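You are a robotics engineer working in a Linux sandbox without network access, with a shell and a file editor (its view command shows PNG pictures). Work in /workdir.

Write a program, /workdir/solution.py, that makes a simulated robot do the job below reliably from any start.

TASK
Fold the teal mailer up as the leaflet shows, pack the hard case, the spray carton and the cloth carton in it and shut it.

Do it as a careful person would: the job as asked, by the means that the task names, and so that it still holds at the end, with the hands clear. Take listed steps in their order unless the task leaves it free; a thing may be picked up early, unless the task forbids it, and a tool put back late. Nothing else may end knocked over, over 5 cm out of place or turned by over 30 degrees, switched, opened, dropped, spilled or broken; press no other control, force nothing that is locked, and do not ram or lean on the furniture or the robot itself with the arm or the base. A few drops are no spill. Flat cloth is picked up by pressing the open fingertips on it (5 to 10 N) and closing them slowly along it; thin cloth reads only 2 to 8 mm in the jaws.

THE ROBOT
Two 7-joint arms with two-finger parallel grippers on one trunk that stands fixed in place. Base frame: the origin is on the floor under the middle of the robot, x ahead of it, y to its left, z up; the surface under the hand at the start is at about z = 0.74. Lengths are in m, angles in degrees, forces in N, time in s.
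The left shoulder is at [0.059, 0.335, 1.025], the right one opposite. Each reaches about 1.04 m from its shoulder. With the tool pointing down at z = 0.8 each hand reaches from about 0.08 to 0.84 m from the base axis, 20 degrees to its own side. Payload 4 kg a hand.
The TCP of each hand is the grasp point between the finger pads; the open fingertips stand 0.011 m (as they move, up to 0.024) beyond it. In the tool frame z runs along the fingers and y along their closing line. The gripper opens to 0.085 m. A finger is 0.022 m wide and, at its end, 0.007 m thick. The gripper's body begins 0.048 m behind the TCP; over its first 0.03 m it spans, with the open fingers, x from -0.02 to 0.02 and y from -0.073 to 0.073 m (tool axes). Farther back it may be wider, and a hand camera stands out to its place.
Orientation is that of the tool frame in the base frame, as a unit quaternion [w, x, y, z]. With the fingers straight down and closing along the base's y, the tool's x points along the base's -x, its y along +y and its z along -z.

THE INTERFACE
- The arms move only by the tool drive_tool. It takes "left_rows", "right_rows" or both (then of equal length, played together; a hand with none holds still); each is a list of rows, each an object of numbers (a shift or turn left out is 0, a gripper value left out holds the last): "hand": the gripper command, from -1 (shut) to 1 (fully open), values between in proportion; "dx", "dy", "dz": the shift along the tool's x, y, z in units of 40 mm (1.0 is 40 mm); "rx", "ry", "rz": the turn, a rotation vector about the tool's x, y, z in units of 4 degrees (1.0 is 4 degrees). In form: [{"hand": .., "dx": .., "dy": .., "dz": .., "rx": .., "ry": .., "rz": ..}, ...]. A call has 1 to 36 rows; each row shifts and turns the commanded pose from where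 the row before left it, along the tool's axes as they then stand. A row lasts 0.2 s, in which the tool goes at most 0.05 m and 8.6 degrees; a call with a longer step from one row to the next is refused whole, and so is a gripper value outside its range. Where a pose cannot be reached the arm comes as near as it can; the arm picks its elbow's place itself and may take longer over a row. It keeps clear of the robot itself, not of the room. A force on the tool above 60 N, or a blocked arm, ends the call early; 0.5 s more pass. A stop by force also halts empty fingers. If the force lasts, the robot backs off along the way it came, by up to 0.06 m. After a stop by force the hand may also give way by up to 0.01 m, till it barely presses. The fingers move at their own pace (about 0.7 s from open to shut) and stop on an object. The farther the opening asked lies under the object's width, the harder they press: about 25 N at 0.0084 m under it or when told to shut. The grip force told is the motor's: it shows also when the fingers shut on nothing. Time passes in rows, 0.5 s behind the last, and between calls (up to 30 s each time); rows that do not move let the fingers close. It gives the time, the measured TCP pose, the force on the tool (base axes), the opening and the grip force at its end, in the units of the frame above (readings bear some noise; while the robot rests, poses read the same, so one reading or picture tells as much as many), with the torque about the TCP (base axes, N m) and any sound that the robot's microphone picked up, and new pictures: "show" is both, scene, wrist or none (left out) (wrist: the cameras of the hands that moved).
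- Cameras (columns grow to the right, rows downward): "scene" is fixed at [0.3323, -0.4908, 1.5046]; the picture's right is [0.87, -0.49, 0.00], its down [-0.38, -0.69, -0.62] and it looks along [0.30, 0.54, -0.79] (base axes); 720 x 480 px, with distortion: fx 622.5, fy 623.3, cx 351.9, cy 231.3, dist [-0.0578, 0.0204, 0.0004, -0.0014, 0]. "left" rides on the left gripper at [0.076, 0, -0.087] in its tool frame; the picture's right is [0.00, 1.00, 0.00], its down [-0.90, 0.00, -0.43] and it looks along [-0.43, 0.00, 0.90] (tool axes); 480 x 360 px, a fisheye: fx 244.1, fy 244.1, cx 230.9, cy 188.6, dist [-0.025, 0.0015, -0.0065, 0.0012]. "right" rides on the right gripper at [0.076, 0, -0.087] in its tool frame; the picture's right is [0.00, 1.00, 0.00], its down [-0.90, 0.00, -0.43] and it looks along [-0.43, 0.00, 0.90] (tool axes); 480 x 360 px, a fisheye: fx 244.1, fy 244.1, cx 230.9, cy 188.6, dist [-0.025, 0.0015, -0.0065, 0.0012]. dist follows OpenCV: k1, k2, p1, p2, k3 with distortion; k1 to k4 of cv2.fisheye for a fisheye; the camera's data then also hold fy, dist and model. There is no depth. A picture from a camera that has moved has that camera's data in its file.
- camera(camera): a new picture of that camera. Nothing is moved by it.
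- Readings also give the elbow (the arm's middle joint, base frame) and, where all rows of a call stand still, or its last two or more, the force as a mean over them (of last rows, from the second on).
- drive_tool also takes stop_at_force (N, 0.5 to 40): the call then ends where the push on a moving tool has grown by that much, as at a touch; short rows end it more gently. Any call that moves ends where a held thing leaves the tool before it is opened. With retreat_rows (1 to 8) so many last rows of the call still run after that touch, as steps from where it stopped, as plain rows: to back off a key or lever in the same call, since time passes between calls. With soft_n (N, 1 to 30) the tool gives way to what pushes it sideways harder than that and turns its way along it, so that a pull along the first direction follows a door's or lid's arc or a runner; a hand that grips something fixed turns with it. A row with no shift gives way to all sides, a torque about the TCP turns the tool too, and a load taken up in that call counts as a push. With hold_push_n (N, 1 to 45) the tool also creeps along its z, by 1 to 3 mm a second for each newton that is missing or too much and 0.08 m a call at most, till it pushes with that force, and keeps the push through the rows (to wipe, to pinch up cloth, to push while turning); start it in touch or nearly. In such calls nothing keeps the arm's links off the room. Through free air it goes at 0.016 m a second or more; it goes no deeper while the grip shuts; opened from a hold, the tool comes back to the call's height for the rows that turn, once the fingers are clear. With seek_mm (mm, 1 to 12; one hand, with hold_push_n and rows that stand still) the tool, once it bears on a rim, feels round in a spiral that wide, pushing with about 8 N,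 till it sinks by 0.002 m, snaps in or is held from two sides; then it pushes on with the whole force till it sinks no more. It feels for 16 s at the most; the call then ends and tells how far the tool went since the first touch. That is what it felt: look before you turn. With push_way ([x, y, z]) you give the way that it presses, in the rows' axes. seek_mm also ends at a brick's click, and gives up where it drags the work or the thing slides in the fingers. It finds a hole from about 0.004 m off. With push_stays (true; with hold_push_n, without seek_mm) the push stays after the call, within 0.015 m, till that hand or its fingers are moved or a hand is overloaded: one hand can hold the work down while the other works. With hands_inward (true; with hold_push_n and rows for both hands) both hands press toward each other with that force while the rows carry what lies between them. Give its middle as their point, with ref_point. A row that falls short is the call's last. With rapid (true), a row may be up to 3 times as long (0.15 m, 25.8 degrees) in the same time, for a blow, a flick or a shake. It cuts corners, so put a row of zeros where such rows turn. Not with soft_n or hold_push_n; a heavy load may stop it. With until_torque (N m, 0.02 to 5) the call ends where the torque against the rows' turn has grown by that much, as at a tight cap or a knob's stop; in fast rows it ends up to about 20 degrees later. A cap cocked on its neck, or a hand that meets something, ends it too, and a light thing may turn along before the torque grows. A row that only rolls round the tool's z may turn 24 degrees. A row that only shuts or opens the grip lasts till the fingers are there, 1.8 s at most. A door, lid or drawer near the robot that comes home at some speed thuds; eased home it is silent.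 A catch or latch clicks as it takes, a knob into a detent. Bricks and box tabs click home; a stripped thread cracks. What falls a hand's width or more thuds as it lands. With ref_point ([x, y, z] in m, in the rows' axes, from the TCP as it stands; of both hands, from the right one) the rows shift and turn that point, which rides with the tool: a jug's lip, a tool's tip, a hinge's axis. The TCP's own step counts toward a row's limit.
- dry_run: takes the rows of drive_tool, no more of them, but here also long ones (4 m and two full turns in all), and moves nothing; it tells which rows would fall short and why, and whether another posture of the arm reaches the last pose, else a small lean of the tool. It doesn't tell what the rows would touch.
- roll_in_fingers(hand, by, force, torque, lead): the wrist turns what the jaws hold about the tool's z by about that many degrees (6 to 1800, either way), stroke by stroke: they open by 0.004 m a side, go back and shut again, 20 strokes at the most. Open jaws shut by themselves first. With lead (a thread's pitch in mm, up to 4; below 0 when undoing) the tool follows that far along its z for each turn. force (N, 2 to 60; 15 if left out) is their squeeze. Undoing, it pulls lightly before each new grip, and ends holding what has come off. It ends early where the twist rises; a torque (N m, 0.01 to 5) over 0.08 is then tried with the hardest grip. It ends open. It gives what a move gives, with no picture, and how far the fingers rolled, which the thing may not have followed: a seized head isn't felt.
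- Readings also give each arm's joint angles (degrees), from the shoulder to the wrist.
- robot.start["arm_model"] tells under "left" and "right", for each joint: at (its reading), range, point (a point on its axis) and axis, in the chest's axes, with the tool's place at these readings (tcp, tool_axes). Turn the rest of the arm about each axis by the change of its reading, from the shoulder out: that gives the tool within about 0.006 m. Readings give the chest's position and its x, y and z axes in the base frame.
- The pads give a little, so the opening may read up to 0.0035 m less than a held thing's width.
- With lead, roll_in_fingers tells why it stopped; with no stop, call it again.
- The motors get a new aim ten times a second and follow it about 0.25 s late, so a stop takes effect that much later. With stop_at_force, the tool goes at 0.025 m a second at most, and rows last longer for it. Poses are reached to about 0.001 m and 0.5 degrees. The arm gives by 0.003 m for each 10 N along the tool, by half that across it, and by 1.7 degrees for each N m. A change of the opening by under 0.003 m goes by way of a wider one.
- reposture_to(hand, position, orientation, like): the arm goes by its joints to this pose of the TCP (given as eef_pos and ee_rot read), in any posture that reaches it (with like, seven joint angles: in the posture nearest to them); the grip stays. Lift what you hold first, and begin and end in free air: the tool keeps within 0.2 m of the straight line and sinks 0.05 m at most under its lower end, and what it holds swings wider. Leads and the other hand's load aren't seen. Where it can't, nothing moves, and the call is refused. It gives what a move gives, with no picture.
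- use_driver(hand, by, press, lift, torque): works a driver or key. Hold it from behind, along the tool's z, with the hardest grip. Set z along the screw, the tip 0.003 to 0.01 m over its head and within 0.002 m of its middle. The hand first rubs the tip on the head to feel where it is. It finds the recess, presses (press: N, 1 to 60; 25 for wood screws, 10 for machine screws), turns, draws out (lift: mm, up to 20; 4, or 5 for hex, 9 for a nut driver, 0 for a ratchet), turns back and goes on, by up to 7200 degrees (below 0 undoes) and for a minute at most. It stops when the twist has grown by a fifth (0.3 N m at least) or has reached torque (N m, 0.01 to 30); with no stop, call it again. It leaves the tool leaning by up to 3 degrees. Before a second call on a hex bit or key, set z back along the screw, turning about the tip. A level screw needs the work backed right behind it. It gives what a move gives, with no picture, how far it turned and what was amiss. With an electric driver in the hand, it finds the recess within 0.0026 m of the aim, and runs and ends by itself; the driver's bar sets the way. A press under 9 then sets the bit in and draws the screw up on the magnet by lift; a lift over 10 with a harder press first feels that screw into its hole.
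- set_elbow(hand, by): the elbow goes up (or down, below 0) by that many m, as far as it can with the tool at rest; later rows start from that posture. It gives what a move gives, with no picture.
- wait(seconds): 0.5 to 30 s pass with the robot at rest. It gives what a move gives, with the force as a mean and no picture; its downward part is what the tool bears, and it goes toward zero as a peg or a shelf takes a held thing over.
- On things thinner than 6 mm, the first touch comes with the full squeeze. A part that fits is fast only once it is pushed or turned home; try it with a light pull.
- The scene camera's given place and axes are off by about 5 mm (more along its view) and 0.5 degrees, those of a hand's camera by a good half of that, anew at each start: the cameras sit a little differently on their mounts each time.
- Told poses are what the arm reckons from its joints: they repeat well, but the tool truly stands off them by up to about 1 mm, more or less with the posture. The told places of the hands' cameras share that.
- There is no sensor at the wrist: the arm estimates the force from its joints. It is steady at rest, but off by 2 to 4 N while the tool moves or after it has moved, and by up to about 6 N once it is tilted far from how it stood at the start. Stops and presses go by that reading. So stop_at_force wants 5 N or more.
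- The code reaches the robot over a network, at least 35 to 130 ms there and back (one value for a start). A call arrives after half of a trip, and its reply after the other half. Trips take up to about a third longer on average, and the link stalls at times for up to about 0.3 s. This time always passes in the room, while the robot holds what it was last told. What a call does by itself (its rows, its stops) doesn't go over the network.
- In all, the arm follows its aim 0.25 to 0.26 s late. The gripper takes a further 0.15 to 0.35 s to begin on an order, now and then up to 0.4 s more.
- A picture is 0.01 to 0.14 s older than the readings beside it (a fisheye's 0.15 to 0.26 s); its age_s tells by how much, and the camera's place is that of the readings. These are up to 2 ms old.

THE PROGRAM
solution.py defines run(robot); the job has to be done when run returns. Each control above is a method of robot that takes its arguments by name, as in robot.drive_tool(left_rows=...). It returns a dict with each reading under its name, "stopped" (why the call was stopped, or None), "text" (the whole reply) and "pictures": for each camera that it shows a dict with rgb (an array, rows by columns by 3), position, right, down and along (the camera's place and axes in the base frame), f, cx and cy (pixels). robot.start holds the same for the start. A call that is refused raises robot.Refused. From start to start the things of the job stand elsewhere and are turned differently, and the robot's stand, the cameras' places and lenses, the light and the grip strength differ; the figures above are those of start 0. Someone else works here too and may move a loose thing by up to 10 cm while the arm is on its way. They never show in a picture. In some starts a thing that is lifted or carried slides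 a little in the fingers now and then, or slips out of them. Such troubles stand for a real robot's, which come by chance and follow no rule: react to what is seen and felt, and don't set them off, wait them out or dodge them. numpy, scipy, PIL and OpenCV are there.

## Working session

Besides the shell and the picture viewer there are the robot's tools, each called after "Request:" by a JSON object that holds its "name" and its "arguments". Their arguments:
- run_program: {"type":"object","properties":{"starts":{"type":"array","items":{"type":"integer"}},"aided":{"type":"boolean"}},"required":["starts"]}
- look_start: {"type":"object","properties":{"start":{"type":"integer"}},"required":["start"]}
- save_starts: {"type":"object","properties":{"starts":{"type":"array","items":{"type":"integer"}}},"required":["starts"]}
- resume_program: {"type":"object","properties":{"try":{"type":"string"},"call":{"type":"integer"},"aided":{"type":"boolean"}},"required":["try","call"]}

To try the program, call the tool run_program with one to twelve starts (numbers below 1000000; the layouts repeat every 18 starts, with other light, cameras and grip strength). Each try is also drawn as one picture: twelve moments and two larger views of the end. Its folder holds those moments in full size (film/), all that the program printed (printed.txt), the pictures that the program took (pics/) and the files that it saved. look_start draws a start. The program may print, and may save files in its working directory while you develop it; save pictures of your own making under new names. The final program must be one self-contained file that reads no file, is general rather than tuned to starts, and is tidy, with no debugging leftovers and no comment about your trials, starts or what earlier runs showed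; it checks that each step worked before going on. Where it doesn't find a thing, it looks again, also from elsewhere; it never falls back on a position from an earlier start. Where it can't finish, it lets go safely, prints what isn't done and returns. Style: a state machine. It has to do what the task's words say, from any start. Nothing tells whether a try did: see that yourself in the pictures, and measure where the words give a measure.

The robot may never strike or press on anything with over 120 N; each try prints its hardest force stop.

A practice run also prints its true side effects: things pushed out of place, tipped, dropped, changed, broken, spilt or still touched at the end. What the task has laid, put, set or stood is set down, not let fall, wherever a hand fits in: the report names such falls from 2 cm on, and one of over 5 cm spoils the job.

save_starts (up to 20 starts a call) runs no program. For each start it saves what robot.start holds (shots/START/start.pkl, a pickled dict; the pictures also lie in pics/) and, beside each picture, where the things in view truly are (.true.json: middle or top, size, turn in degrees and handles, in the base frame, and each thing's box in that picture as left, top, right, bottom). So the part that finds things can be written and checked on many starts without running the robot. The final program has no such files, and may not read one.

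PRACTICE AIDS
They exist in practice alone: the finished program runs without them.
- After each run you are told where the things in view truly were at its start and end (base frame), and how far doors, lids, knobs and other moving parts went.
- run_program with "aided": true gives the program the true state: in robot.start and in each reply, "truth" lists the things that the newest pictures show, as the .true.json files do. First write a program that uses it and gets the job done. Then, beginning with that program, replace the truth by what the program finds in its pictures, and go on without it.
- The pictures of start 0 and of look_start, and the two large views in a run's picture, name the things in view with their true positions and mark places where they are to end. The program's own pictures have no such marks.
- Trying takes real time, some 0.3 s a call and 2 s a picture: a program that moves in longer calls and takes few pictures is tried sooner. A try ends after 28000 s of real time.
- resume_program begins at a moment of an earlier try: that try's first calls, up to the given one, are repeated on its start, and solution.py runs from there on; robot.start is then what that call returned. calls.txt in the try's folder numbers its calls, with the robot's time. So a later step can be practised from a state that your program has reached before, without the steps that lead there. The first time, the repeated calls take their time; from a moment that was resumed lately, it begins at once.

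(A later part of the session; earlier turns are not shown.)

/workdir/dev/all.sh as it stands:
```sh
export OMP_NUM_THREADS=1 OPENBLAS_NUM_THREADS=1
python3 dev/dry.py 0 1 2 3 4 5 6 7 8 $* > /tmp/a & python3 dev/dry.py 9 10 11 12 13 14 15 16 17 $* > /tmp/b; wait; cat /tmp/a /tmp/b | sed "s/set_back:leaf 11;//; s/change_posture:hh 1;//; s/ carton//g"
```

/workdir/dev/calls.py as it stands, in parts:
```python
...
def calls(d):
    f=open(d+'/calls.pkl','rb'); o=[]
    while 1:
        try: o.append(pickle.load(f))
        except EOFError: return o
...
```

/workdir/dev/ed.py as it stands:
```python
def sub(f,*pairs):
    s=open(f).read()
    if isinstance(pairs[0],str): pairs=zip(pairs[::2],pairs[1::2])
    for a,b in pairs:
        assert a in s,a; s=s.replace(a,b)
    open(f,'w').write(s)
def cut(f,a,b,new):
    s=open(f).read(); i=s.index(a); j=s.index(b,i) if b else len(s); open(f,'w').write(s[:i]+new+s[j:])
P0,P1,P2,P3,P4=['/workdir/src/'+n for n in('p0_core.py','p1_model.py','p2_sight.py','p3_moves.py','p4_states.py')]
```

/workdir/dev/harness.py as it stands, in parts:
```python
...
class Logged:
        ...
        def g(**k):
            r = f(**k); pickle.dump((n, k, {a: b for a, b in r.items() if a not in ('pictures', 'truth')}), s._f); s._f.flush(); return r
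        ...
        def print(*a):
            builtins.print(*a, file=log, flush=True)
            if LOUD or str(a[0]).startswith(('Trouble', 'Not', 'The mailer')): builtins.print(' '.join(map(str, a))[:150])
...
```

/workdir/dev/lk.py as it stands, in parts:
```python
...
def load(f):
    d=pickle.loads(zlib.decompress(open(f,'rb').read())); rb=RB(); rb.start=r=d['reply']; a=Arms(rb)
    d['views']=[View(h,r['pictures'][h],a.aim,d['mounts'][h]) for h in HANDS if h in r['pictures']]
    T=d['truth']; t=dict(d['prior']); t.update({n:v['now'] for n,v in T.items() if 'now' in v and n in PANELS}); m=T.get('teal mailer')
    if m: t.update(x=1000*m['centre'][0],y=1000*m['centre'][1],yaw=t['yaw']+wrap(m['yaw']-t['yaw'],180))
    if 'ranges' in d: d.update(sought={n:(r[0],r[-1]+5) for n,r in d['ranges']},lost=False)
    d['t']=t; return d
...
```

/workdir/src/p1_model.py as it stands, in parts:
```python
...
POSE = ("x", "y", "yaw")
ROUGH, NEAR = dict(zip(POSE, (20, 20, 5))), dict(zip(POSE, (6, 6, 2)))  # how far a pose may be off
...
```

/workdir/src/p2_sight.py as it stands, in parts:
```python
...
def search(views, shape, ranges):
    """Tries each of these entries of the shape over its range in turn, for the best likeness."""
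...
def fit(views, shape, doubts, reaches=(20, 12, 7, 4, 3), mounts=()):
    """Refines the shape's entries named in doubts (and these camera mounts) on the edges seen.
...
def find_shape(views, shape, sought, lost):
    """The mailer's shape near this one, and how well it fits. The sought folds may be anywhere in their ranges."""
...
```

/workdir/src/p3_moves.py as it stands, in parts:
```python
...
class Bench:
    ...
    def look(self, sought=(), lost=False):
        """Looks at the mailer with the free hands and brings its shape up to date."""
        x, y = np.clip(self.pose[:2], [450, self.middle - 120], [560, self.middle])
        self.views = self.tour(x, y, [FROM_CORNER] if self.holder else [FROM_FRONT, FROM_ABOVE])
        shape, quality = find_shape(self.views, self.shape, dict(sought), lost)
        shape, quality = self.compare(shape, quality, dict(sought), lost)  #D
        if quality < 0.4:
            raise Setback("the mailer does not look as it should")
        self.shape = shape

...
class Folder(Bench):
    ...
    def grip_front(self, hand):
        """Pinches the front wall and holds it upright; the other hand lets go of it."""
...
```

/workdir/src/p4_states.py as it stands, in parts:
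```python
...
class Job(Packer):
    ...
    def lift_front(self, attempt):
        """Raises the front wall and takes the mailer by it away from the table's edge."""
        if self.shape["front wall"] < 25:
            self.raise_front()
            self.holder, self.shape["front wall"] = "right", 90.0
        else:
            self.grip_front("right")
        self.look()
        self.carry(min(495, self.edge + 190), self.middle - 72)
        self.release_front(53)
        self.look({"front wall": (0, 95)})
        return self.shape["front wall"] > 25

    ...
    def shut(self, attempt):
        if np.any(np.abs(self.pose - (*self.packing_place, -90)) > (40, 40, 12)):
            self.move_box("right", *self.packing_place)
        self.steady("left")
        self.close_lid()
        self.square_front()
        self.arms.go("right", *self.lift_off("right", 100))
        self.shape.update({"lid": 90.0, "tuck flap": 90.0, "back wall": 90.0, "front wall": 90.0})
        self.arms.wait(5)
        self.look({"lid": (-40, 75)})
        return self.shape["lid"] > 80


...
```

```bash
cd /workdir && export OMP_NUM_THREADS=1 OPENBLAS_NUM_THREADS=1 && python3 dev/dry.py 3 v q | grep -B3 -A1 "change_posture.*'hh': [0-9]}" | cut -c1-220 | sed 's/array//g'; python3 dev/dry.py 4 v q m | grep -B3 -A1 "change_posture.*'hh': [0-9]}" | cut -c1-220| sed 's/array//g'; grep -n ' 81[5-7]\.' runs/062_start20/calls.txt; grep -c REFUSED runs/06[12]*/log.txt | tr '\n' ' '
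```

```text
151 t422.6 latch            L1103 r    l sw 20 w   5  24 -112 r sw 40 w -76 -60   50  [449 124 795] [504 -34 778] [ -5  41 -30 113] [ 15  57 -50 114]
152 t425.0 latch            L1106 r    l sw 20 w   5  24 -112 r sw 46 w-121 -63   98  [449 124 795] [ 461 -125  893] [ -5  41 -30 113] [-13  45 -72 107]
153 t426.2 change_posture   L297  r    l sw 20 w   5  24 -112 r sw 46 w-132 -77  109  [449 124 795] [ 461 -125 1010] [ -5  41 -30 113] [-17  38 -81  95]
154 t431.2 change_posture   L299  rpr  l sw 20 w   5  24 -112 r sw  0 w  41  46  -84 {'hh': 1} [449 124 795] [ 370 -105 1020] [ -5  41 -30 113] [ 59   0   0 123]
155 t432.2 snap             L10   r    l sw 20 w   5  24 -112 r sw  0 w  41  46  -84  [449 124 795] [ 370 -105 1020] [ -5  41 -30 113] [ 59   0   0 123]
325 t846.8 put              L1226 r    l sw -2 w   6  46  -21 r sw  1 w  14  49  -64 {'hh': 20} [ 407  245 1023] [428 118 853] [ -1  -4 -19 118] [55 42 -1 82]
326 t850.2 put              L1229 r    l sw -2 w   6  46  -21 r sw  0 w  15  40  -66 {'hh': 20} [ 407  245 1023] [428 118 785] [ -1  -4 -19 118] [56 48  0 85]
327 t852.0 release_item     L1234 r    l sw -2 w   6  46  -21 r sw  1 w  13  52  -63 {'hh': 20} [ 407  245 1023] [428 118 875] [ -1  -4 -19 118] [55 41 -2 81]
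328 t853.4 change_posture   L297  r    l sw -2 w   6  46  -21 r sw  2 w  12  72  -59 {'hh': 4} [ 407  245 1023] [ 428  118 1010] [ -1  -4 -19 118] [54 34 -3 68]
329 t858.4 change_posture   L299  rpr  l sw -2 w   6  46  -21 r sw -6 w  22  55  -81 {'hh': 4} [ 407  245 1023] [ 245 -100 1012] [ -1  -4 -19 118] [ 26  -6 -44 123]
330 t860.0 snap             L10   lr   l sw-30 w   1  50  -43 r sw -6 w  22  55  -81  [ 245  180 1012] [ 245 -100 1012] [  5 -25 -38 131] [ 26  -6 -44 123]
277:277 816.1 s drive_tool
runs/061_start10/log.txt:0 runs/061_start16/log.txt:0 runs/061_start17/log.txt:0 runs/061_start4/log.txt:0 runs/062_start18/log.txt:0 runs/062_start19/log.txt:0 runs/062_start20/log.txt:0 runs/062_start21/log.txt:0 runs/062_start24/log.txt:0 runs/062_start25/log.txt:0 runs/062_start27/log.txt:0 runs/062_start30/log.txt:0 
```

```bash
cd /workdir && export OMP_NUM_THREADS=1 OPENBLAS_NUM_THREADS=1 && sed -i 's/\[560, self.middle\])/[560, self.middle + 30])/' src/p3_moves.py && python3 build.py help && sh dev/all.sh m 2>&1 | sed 's/ *clearance [0-9]* ;//g; s/Not[^;]*;//' | cut -c1-200 | tr '\n' '|'; cat > /tmp/a.py <<'E'
import sys,zlib,glob; sys.path[:0]=['/workdir/dev']
from lk import *
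o=[]
for f in sorted(glob.glob('/workdir/runs/06[12]_*/look*.pkz')):
    d=pickle.loads(zlib.decompress(open(f,'rb').read()))
    if d.get('close',True): continue
    d=load(f)
    for v in d['views']:
        s,q=fit([v],d['prior'],NEAR); o.append([q,*[abs(s[k]-d['prior'][k]) for k in POSE]])
print(len(o),np.percentile(o,[0,10,50,90,100],axis=0).round(2))
E
python3 /tmp/a.py; python3 build.py loud tries=9 first=16 resume=runs/062_start20/look29.pkz 'x=j.items={CLOTH:(644,-170,1)};j.look()'
```

```text
0 300 0 t971|1 250 0 t928 |2 300 0 t962 |3 350 50 t959 |4 300 0 t965 |5 400 0 t951 |6 400 0 t948 |7 300 0 t961 |8 300 0 t947 |9 350 100 t930  pick:wall 11; snap:wall 11; change_posture:wall 11;|10 250 0 t926 |11 350 50 t932 |12 400 0 t874|13 300 0 t948 |14 350 50 t983 |15 400 0 t871 |16 300 0 t992|17 350 50 t953|116 [[0.58 0.   0.   0.  ]
 [0.61 0.03 0.19 0.08]
 [0.67 0.21 0.55 0.22]
 [0.71 0.67 1.09 0.45]
 [0.75 1.85 1.96 0.74]]
```

Request:
{"name": "resume_program", "arguments": {"try": "062_start20", "call": 277}}

```text
start 20: the program ran to its end; ended at 908 s after 34 calls; force stops 0; side effects: none; picture: runs/063_start20/film.png
truly, at the start (base frame, m): teal mailer middle [0.383, 0.068, 0.741], turned -86.0 degrees; hard case middle [0.608, 0.383, 0.757], turned -149.0 degrees; teal mailer inside top [0.387, 0.068, 0.743], turned -86.0 degrees; spray carton middle [0.363, -0.259, 0.751], turned 55.0 degrees; cloth carton middle [0.557, -0.214, 0.749], turned 37.0 degrees; teal mailer left back ear middle [0.462, 0.198, 0.741], turned to 0.0 degrees (shut 90.0, open 0.0); teal mailer left lid wing middle [0.55, 0.194, 0.741], turned to 0.0 degrees (shut 90.0, open 0.0); teal mailer left outer wall middle [0.375, 0.203, 0.741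], turned to -0.0 degrees (shut 90.0, open 0.0); teal mailer left wall top middle [0.372, 0.238, 0.741], turned to 0.0 degrees (shut 90.0, open 0.0); teal mailer left inner wall middle [0.37, 0.272, 0.741], turned to 0.0 degrees (shut 90.0, open 0.0); teal mailer right inner wall middle [0.396, -0.135, 0.741], turned to 0.0 degrees (shut 90.0, open 0.0); teal mailer back wall middle [0.471, 0.074, 0.741], turned to -0.0 degrees (shut 90.0, open 0.0); teal mailer lid middle [0.557, 0.079, 0.741], turned to -0.0 degrees (shut 90.0, open 0.0); worn wheel middle [0.578, -0.345, 0.754], turned -50.0 degrees; teal mailer right wall top middle [0.394, -0.101, 0.741], turned to 0.0 degrees (shut 90.0, open 0.0); teal mailer right back ear middle [0.478, -0.051, 0.741], turned to 0.0 degrees (shut 90.0, open 0.0)
truly, at the end (base frame, m): teal mailer right wall top middle [0.455, -0.119, 0.805], turned to 88.5 degrees (shut 90.0, open 0.0); teal mailer left wall top middle [0.47, 0.081, 0.804], turned to 91.1 degrees (shut 90.0, open 0.0); teal mailer right outer wall middle [0.454, -0.123, 0.773], turned to 89.6 degrees (shut 90.0, open 0.0); teal mailer right lid wing middle [0.456, -0.11, 0.779], turned to 94.0 degrees (shut 90.0, open 0.0); teal mailer right inner wall middle [0.455, -0.115, 0.774], turned to 90.8 degrees (shut 90.0, open 0.0); teal mailer left lid wing middle [0.47, 0.071, 0.779], turned to 92.1 degrees (shut 90.0, open 0.0); teal mailer left outer wall middle [0.47, 0.084, 0.773], turned to 89.6 degrees (shut 90.0, open 0.0); teal mailer left inner wall middle [0.469, 0.077, 0.773], turned to 88.3 degrees (shut 90.0, open 0.0); teal mailer lid middle [0.462, -0.019, 0.802], turned to 91.2 degrees (shut 90.0, open 0.0); teal mailer front wall middle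 [0.404, -0.015, 0.773], turned to 86.0 degrees (shut 90.0, open 0.0); teal mailer tuck flap middle [0.408, -0.015, 0.772], turned to 88.3 degrees (shut 90.0, open 0.0); hand nut middle [0.523, -0.49, 0.878], turned -90.0 degrees; clamp flange middle [0.523, -0.49, 0.859], turned -90.0 degrees; teal mailer back wall middle [0.518, -0.024, 0.773], turned to 91.2 degrees (shut 90.0, open 0.0); worn wheel middle [0.578, -0.345, 0.754], turned -50.0 degrees; new wheel middle [0.523, -0.49, 0.84], turned -90.0 degrees
truly, parts that move: teal mailer left back ear turns from 90 (shut) to 0 (open) degrees: 0 at the start, -76.9 to 156 on the way, 89.5 at the end; teal mailer left lid wing turns from 90 (shut) to 0 (open) degrees: 0 at the start, 0 to 156.9 on the way, 92.1 at the end; teal mailer left outer wall turns from 90 (shut) to 0 (open) degrees: -0 at the start, -1.6 to 90.4 on the way, 89.6 at the end; teal mailer left wall top turns from 90 (shut) to 0 (open) degrees: 0 at the start, -0.6 to 98.1 on the way, 91.1 at the end; teal mailer left inner wall turns from 90 (shut) to 0 (open) degrees: 0 at the start, 0 to 98 on the way, 88.3 at the end; teal mailer right inner wall turns from 90 (shut) to 0 (open) degrees: 0 at the start, 0 to 101.1 on the way, 90.8 at the end; teal mailer back wall turns from 90 (shut) to 0 (open) degrees: -0 at the start, -0.4 to 161.8 on the way, 91.2 at the end; teal mailer lid turns from 90 (shut) to 0 (open) degrees: -0 at the start, -60.9 to 91.2 on the way, 91.2 at the end
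look1 t820 q0.67 FW90 BW85 L-28 TF56 LFE89 LBE92 LLW94 LOW91 LWT90 LIW90 RFE90 RBE94 RLW95 ROW92 RWT90 RIW90 x458 y-16 yaw-90
== t820 packing the cloth carton
  clearance 22
  cloth carton s0.72 [ 644.5 -169.    -1. ]
unmoved q0.66 [ 0.1 -0.3  0.3]
look3 t854 q0.67 
== t854 settling the cloth carton
  cloth carton s0.65 [-43.9 -23.2  -3.8]
== t854 settling the hard case
  hard case s0.80 [-0.1 27.   1.2]
== t854 shutting the lid
  lid L e[1,0,5] g0.0 
  lid L e[1,0,5] g0.0 
  lid L e[0,0,4] g0.0 R e[0,1,2] g43.5 
  lid L e[0,0,4] g0.0 R e[0,2,1] g71.1 
  lid L e[0,0,4] g0.0 
  front pushed R e[0,1,1] g71.1 
look6 t908 q0.70 BW90 L82 TF88 x462 y-18 yaw-94
The mailer is folded, packed and shut.
```

```bash
cd /workdir && export OMP_NUM_THREADS=1 OPENBLAS_NUM_THREADS=1 && cat > /tmp/a.py <<'E'
import sys,zlib,glob; sys.path[:0]=['/workdir/dev']
from lk import *
for r in sorted(glob.glob('/workdir/runs/06[123]_*')):
    f=sorted(glob.glob(r+'/look*.pkz'))[-1]; d=load(f)
    if 'lid' not in d['sought']: continue
    s0=search(d['views'],d['prior'],[('lid',np.arange(-40,100,3))])
    s,q=find_shape(d['views'],d['prior'],d['sought'],False); print(f[14:],s0['lid'],'%.2f'%q,[round(s[k]) for k in ('lid','tuck flap','front wall','back wall')],open(r+'/log.txt').read().split('\n')[-3][:50])
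E
python3 /tmp/a.py; python3 dev/lk.py runs/063_start20/look06.pkz
```

```text
061_start10/look36.pkz 90.0 0.74 [83, 91, 90, 90] look36 t880 q0.70  | err L-11 x+2.3
061_start16/look37.pkz 90.0 0.65 [83, 91, 90, 90] look37 t966 q0.68  | err LLW+5 LBE-11 L-11 FW+4
061_start17/look36.pkz 89.0 0.66 [83, 91, 90, 91] look36 t954 q0.65  | err LLW+4 L-10 FW+4
061_start4/look35.pkz 83.0 0.75 [81, 90, 90, 90] look35 t925 q0.71  | err LLW+4 L-9 FW+4 BW-1 x-1.4
062_start18/look34.pkz 83.0 0.74 [83, 91, 90, 90] look34 t937 q0.72 FW89 BW90 L81 TF89 x463 y-16 yaw
062_start19/look33.pkz 86.0 0.72 [82, 90, 90, 90] look33 t876 q0.71 BW91 L81 TF88 x457 yaw-95
062_start21/look33.pkz 86.0 0.69 [83, 90, 90, 89] look33 t882 q0.68 BW90 L81 TF89 x462 y-4 yaw-94
062_start24/look32.pkz 86.0 0.70 [82, 90, 90, 90] look32 t818 q0.69 FW89 BW90 L81 TF88 x483 yaw-93
062_start25/look34.pkz 90.0 0.70 [82, 90, 90, 90] look34 t909 q0.68 BW90 L81 TF88 yaw-95
062_start27/look34.pkz 89.0 0.70 [83, 91, 90, 90] look34 t918 q0.70 BW90 L82 TF88 x460 yaw-92
062_start30/look32.pkz 90.0 0.71 [82, 90, 89, 90] look32 t817 q0.68 BW90 L81 TF88 x483 yaw-94
063_start20/look06.pkz 90.0 0.72 [83, 91, 90, 89] look6 t908 q0.70 BW90 L82 TF88 x462 y-18 yaw-94
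```

View /tmp/m.png

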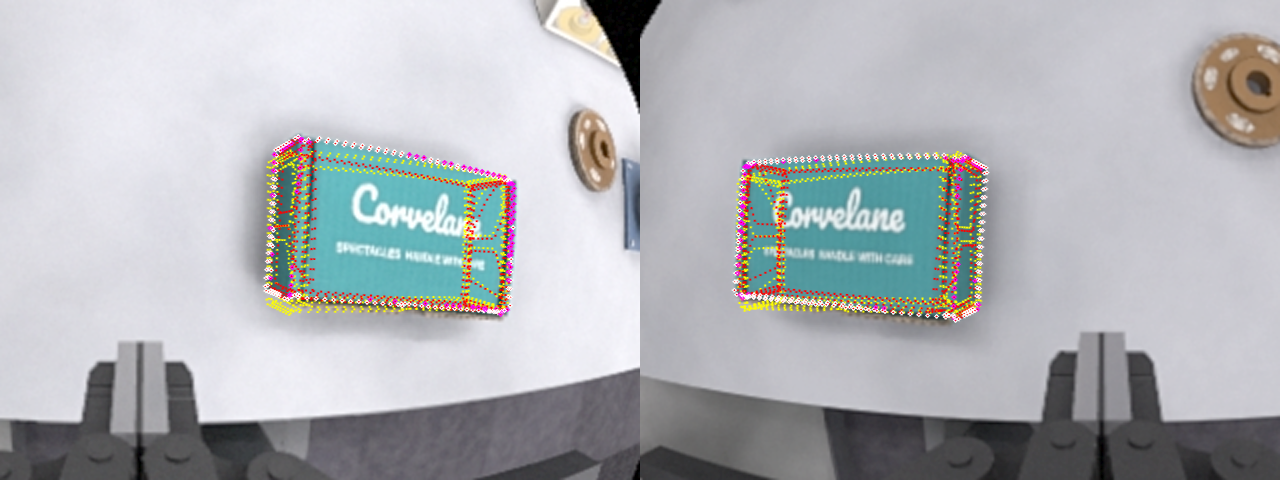

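```bash
cd /workdir && export OMP_NUM_THREADS=1 OPENBLAS_NUM_THREADS=1 && cat > /tmp/e.py <<'E'
import sys; sys.path[:0]=['/workdir/dev']
from ed import *
sub(P4,'''        self.look({"lid": (-40, 75)})
        return self.shape["lid"] > 80''','''        self.look({"lid": (-40, 70)})
        return self.shape["lid"] > 74''')
E
python3 /tmp/e.py; cat > dev/marg.py <<'E'
"""marg.py runs... : spread of the checked values"""
import sys,zlib,glob,pickle,re,numpy as np,collections
V=collections.defaultdict(list)
for r in sys.argv[1:]:
    L=open(r+'/log.txt').read(); st=''; cur={}
    for l in L.split('\n'):
        if l.startswith('=='): st=l.split(' ',2)[2]
        m=re.match(r'look\d+ t\d+ q([\d.]+) (.*)',l)
        if m:
            V['q '+st[:22]].append(float(m[1])); cur.update({k:int(v) for k,v in re.findall(r'([A-Z]+)(-?\d+)',m[2])})
            for key,ks in (('creasing',['BW']),('standing',['BW']),('left ears',['LFE','LBE']),('right ears',['RFE','RBE']),('left wing',['LLW']),('right wing',['RLW']),('tuck',['L','TF']),('shutting',['L'])):
                if key in st:
                    for k in ks: V[key+' '+k].append(cur.get(k,0))
        m=re.match(r'  (\w+) \w+ s([\d.]+) \[(.*)\]',l)
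        if m:
            box=st.startswith(('mak','set')); V[m[1]+' s box'[:2+4*box]].append(float(m[2]))
            if st.startswith('set'):
                for k,x in zip('uvt',m[3].split()): V[m[1]+' '+k].append(float(x))
        m=re.match(r'(unmoved|hover) q([\d.]+) \[(.*)\]',l)
        if m: V['unm q'].append(float(m[2])); V['unm d'].append(max(abs(float(x)) for x in m[3].split()))
        m=re.match(r'  clearance ([\d.]+)',l)
        if m: V['clear'].append(float(m[1]))
    c=collections.Counter(re.findall(r'== t\d+ (.*)',L)); f=open(r+'/calls.pkl','rb'); el=-9; F=0
    try:
        while 1: x=pickle.load(f)[2]; el=max(el,x['left_elbow'][1]); F=max(F,*[np.linalg.norm(x[h+'_ft_force']) for h in('left','right')])
    except EOFError: pass
    print(r[5:],'wall-elbow %.0f F%.0f'%(float(re.search(r' M(\S+)',L)[1])+460-1000*el,F),'pecks',L.count('pecked'),{k:n for k,n in c.items() if n>1+k.startswith('mak')+2*k.startswith('lay')} or '')
print('; '.join('%s %g..%g'%(k,min(v),max(v)) for k,v in V.items() if not k.startswith('q ') or min(v)<.65))
E
python3 dev/marg.py runs/062_*
```

```text
062_start18 wall-elbow 114 F35 pecks 2 
062_start19 wall-elbow 110 F36 pecks 2 
062_start20 wall-elbow 97 F34 pecks 2 
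062_start21 wall-elbow 110 F33 pecks 2 
062_start24 wall-elbow 100 F30 pecks 2 
062_start25 wall-elbow 95 F31 pecks 2 
062_start27 wall-elbow 178 F33 pecks 2 
062_start30 wall-elbow 122 F31 pecks 2 
hard s 0.82..0.91; cloth s 0.73..0.87; spray s 0.59..0.82; unm q 0.72..0.95; unm d 0.6..2.3; creasing BW 40..41; q raising the front wall 0.48..0.98; standing BW 100..100; left ears LFE 0..95; left ears LBE -44..94; right ears RFE 0..94; right ears RBE -44..94; left wing LLW 94..98; right wing RLW 0..96; q folding the tuck flap 0.58..0.69; tuck L -30..-27; tuck TF 56..63; q packing the hard case 0.6..0.72; hard s box 0.77..0.86; q making room for the ca 0.6..0.69; q packing the spray cart 0.61..0.71; spray s box 0.7..0.78; spray u 35..37.9; spray v -23..-19.5; spray t -1.5..0.8; q packing the cloth cart 0.03..0.71; cloth s box 0.67..0.73; cloth u -42.3..-40.2; cloth v -25.7..-20.4; cloth t -1.9..0.9; hard u -1.7..4.2; hard v 25..27; hard t 0.5..1.9; shutting L 81..82
```

```bash
cd /workdir && export OMP_NUM_THREADS=1 OPENBLAS_NUM_THREADS=1 && for r in runs/05[78]_* runs/06[12]_*; do echo "$r $(grep -A4 'raising the front' $r/log.txt | grep look | head -1)"; done | cut -c6-120; python3 build.py tries=9; f=$(for r in runs/062_*; do grep -A4 'raising the front' $r/log.txt | grep 'look.*q0.48' | sed "s|look\([0-9]*\).*|$r/look0\1.pkz|"; done); echo $f; python3 dev/lk.py $f
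```

```text
057_start1 
057_start3 
057_start6 
057_start9 
058_start10 look5 t145 q0.68 FW89 ROW3 tilt3 | err x+4.4 y-2.3
058_start11 
058_start5 look9 t190 q0.66 FW88 ROW2 y40 yaw-91 tilt2 | err BW+2 x+2.8 y+3.8
058_start8 look6 t218 q0.61 FW89 RFE-2 ROW3 x387 y38 tilt3 | err BW+3 x+5.4
061_start10 look5 t178 q0.68 FW89 RFE-2 ROW2 tilt2 | err x+3.3
061_start16 look7 t268 q0.78 FW88 ROW2 y38 tilt2 | err x+1.8 y+1.4
061_start17 look6 t235 q0.57 FW88 RFE-2 ROW2 tilt2 | err y+2.9 yaw-1.8
061_start4 look4 t190 q0.74 FW89 ROW2 tilt2 | err BW+2 y+2.6
062_start18 look6 t239 q0.69 FW88 x383
062_start19 look5 t175 q0.76 FW87 x331
062_start20 look6 t197 q0.79 FW88 L2 x380
062_start21 look5 t167 q0.48 FW90 x431
062_start24 look4 t128 q0.85 FW86 x479
062_start25 look6 t201 q0.73 FW87 x381 y44
062_start27 look6 t203 q0.67 FW90 x427 y136
062_start30 look4 t135 q0.76 FW87 x481
runs/062_start21/look05.pkzgrep: runs/057_start1/log.txt: No such file or directory
grep: runs/057_start3/log.txt: No such file or directory
grep: runs/057_start6/log.txt: No such file or directory
grep: runs/057_start9/log.txt: No such file or directory
```

View /tmp/m.png

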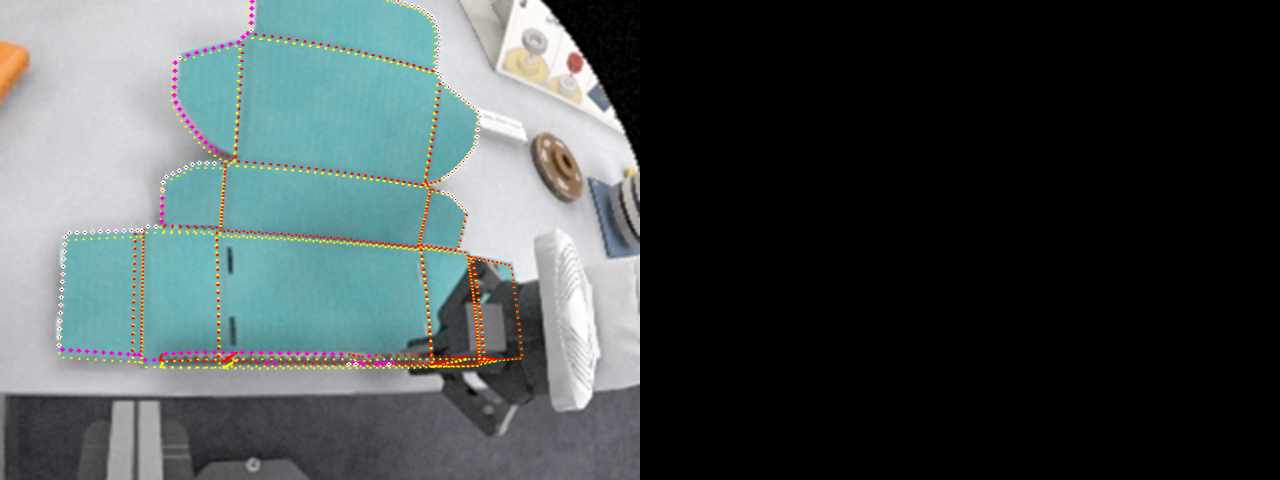

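```bash
cd /workdir && cat > /tmp/e.py <<'E'
import sys; sys.path[:0]=['/workdir/dev']
from ed import *
sub(P4,'''            self.grip_front("right")
        self.look()
''','''            self.grip_front("right")
''')
E
python3 /tmp/e.py; python3 build.py help && sh dev/all.sh | tr '\n' '|'; python3 build.py tries=9
```

```text
0 300 0 t950 |1 250 0 t903 |2 300 0 t892    clearance 27 ;|3 350 50 t898 |4 300 0 t897 |5 400 0 t858 |6 400 0 t845 |7 300 0 t894    clearance 22 ;|8 300 0 t927 |9 350 100 t904  pick:wall 11; snap:wall 11;|10 250 0 t905 |11 350 50 t859    clearance 27 ;|12 400 0 t846 |13 300 0 t928 |14 350 50 t884 |15 400 0 t850 |16 300 0 t972 |17 350 50 t934 |
```

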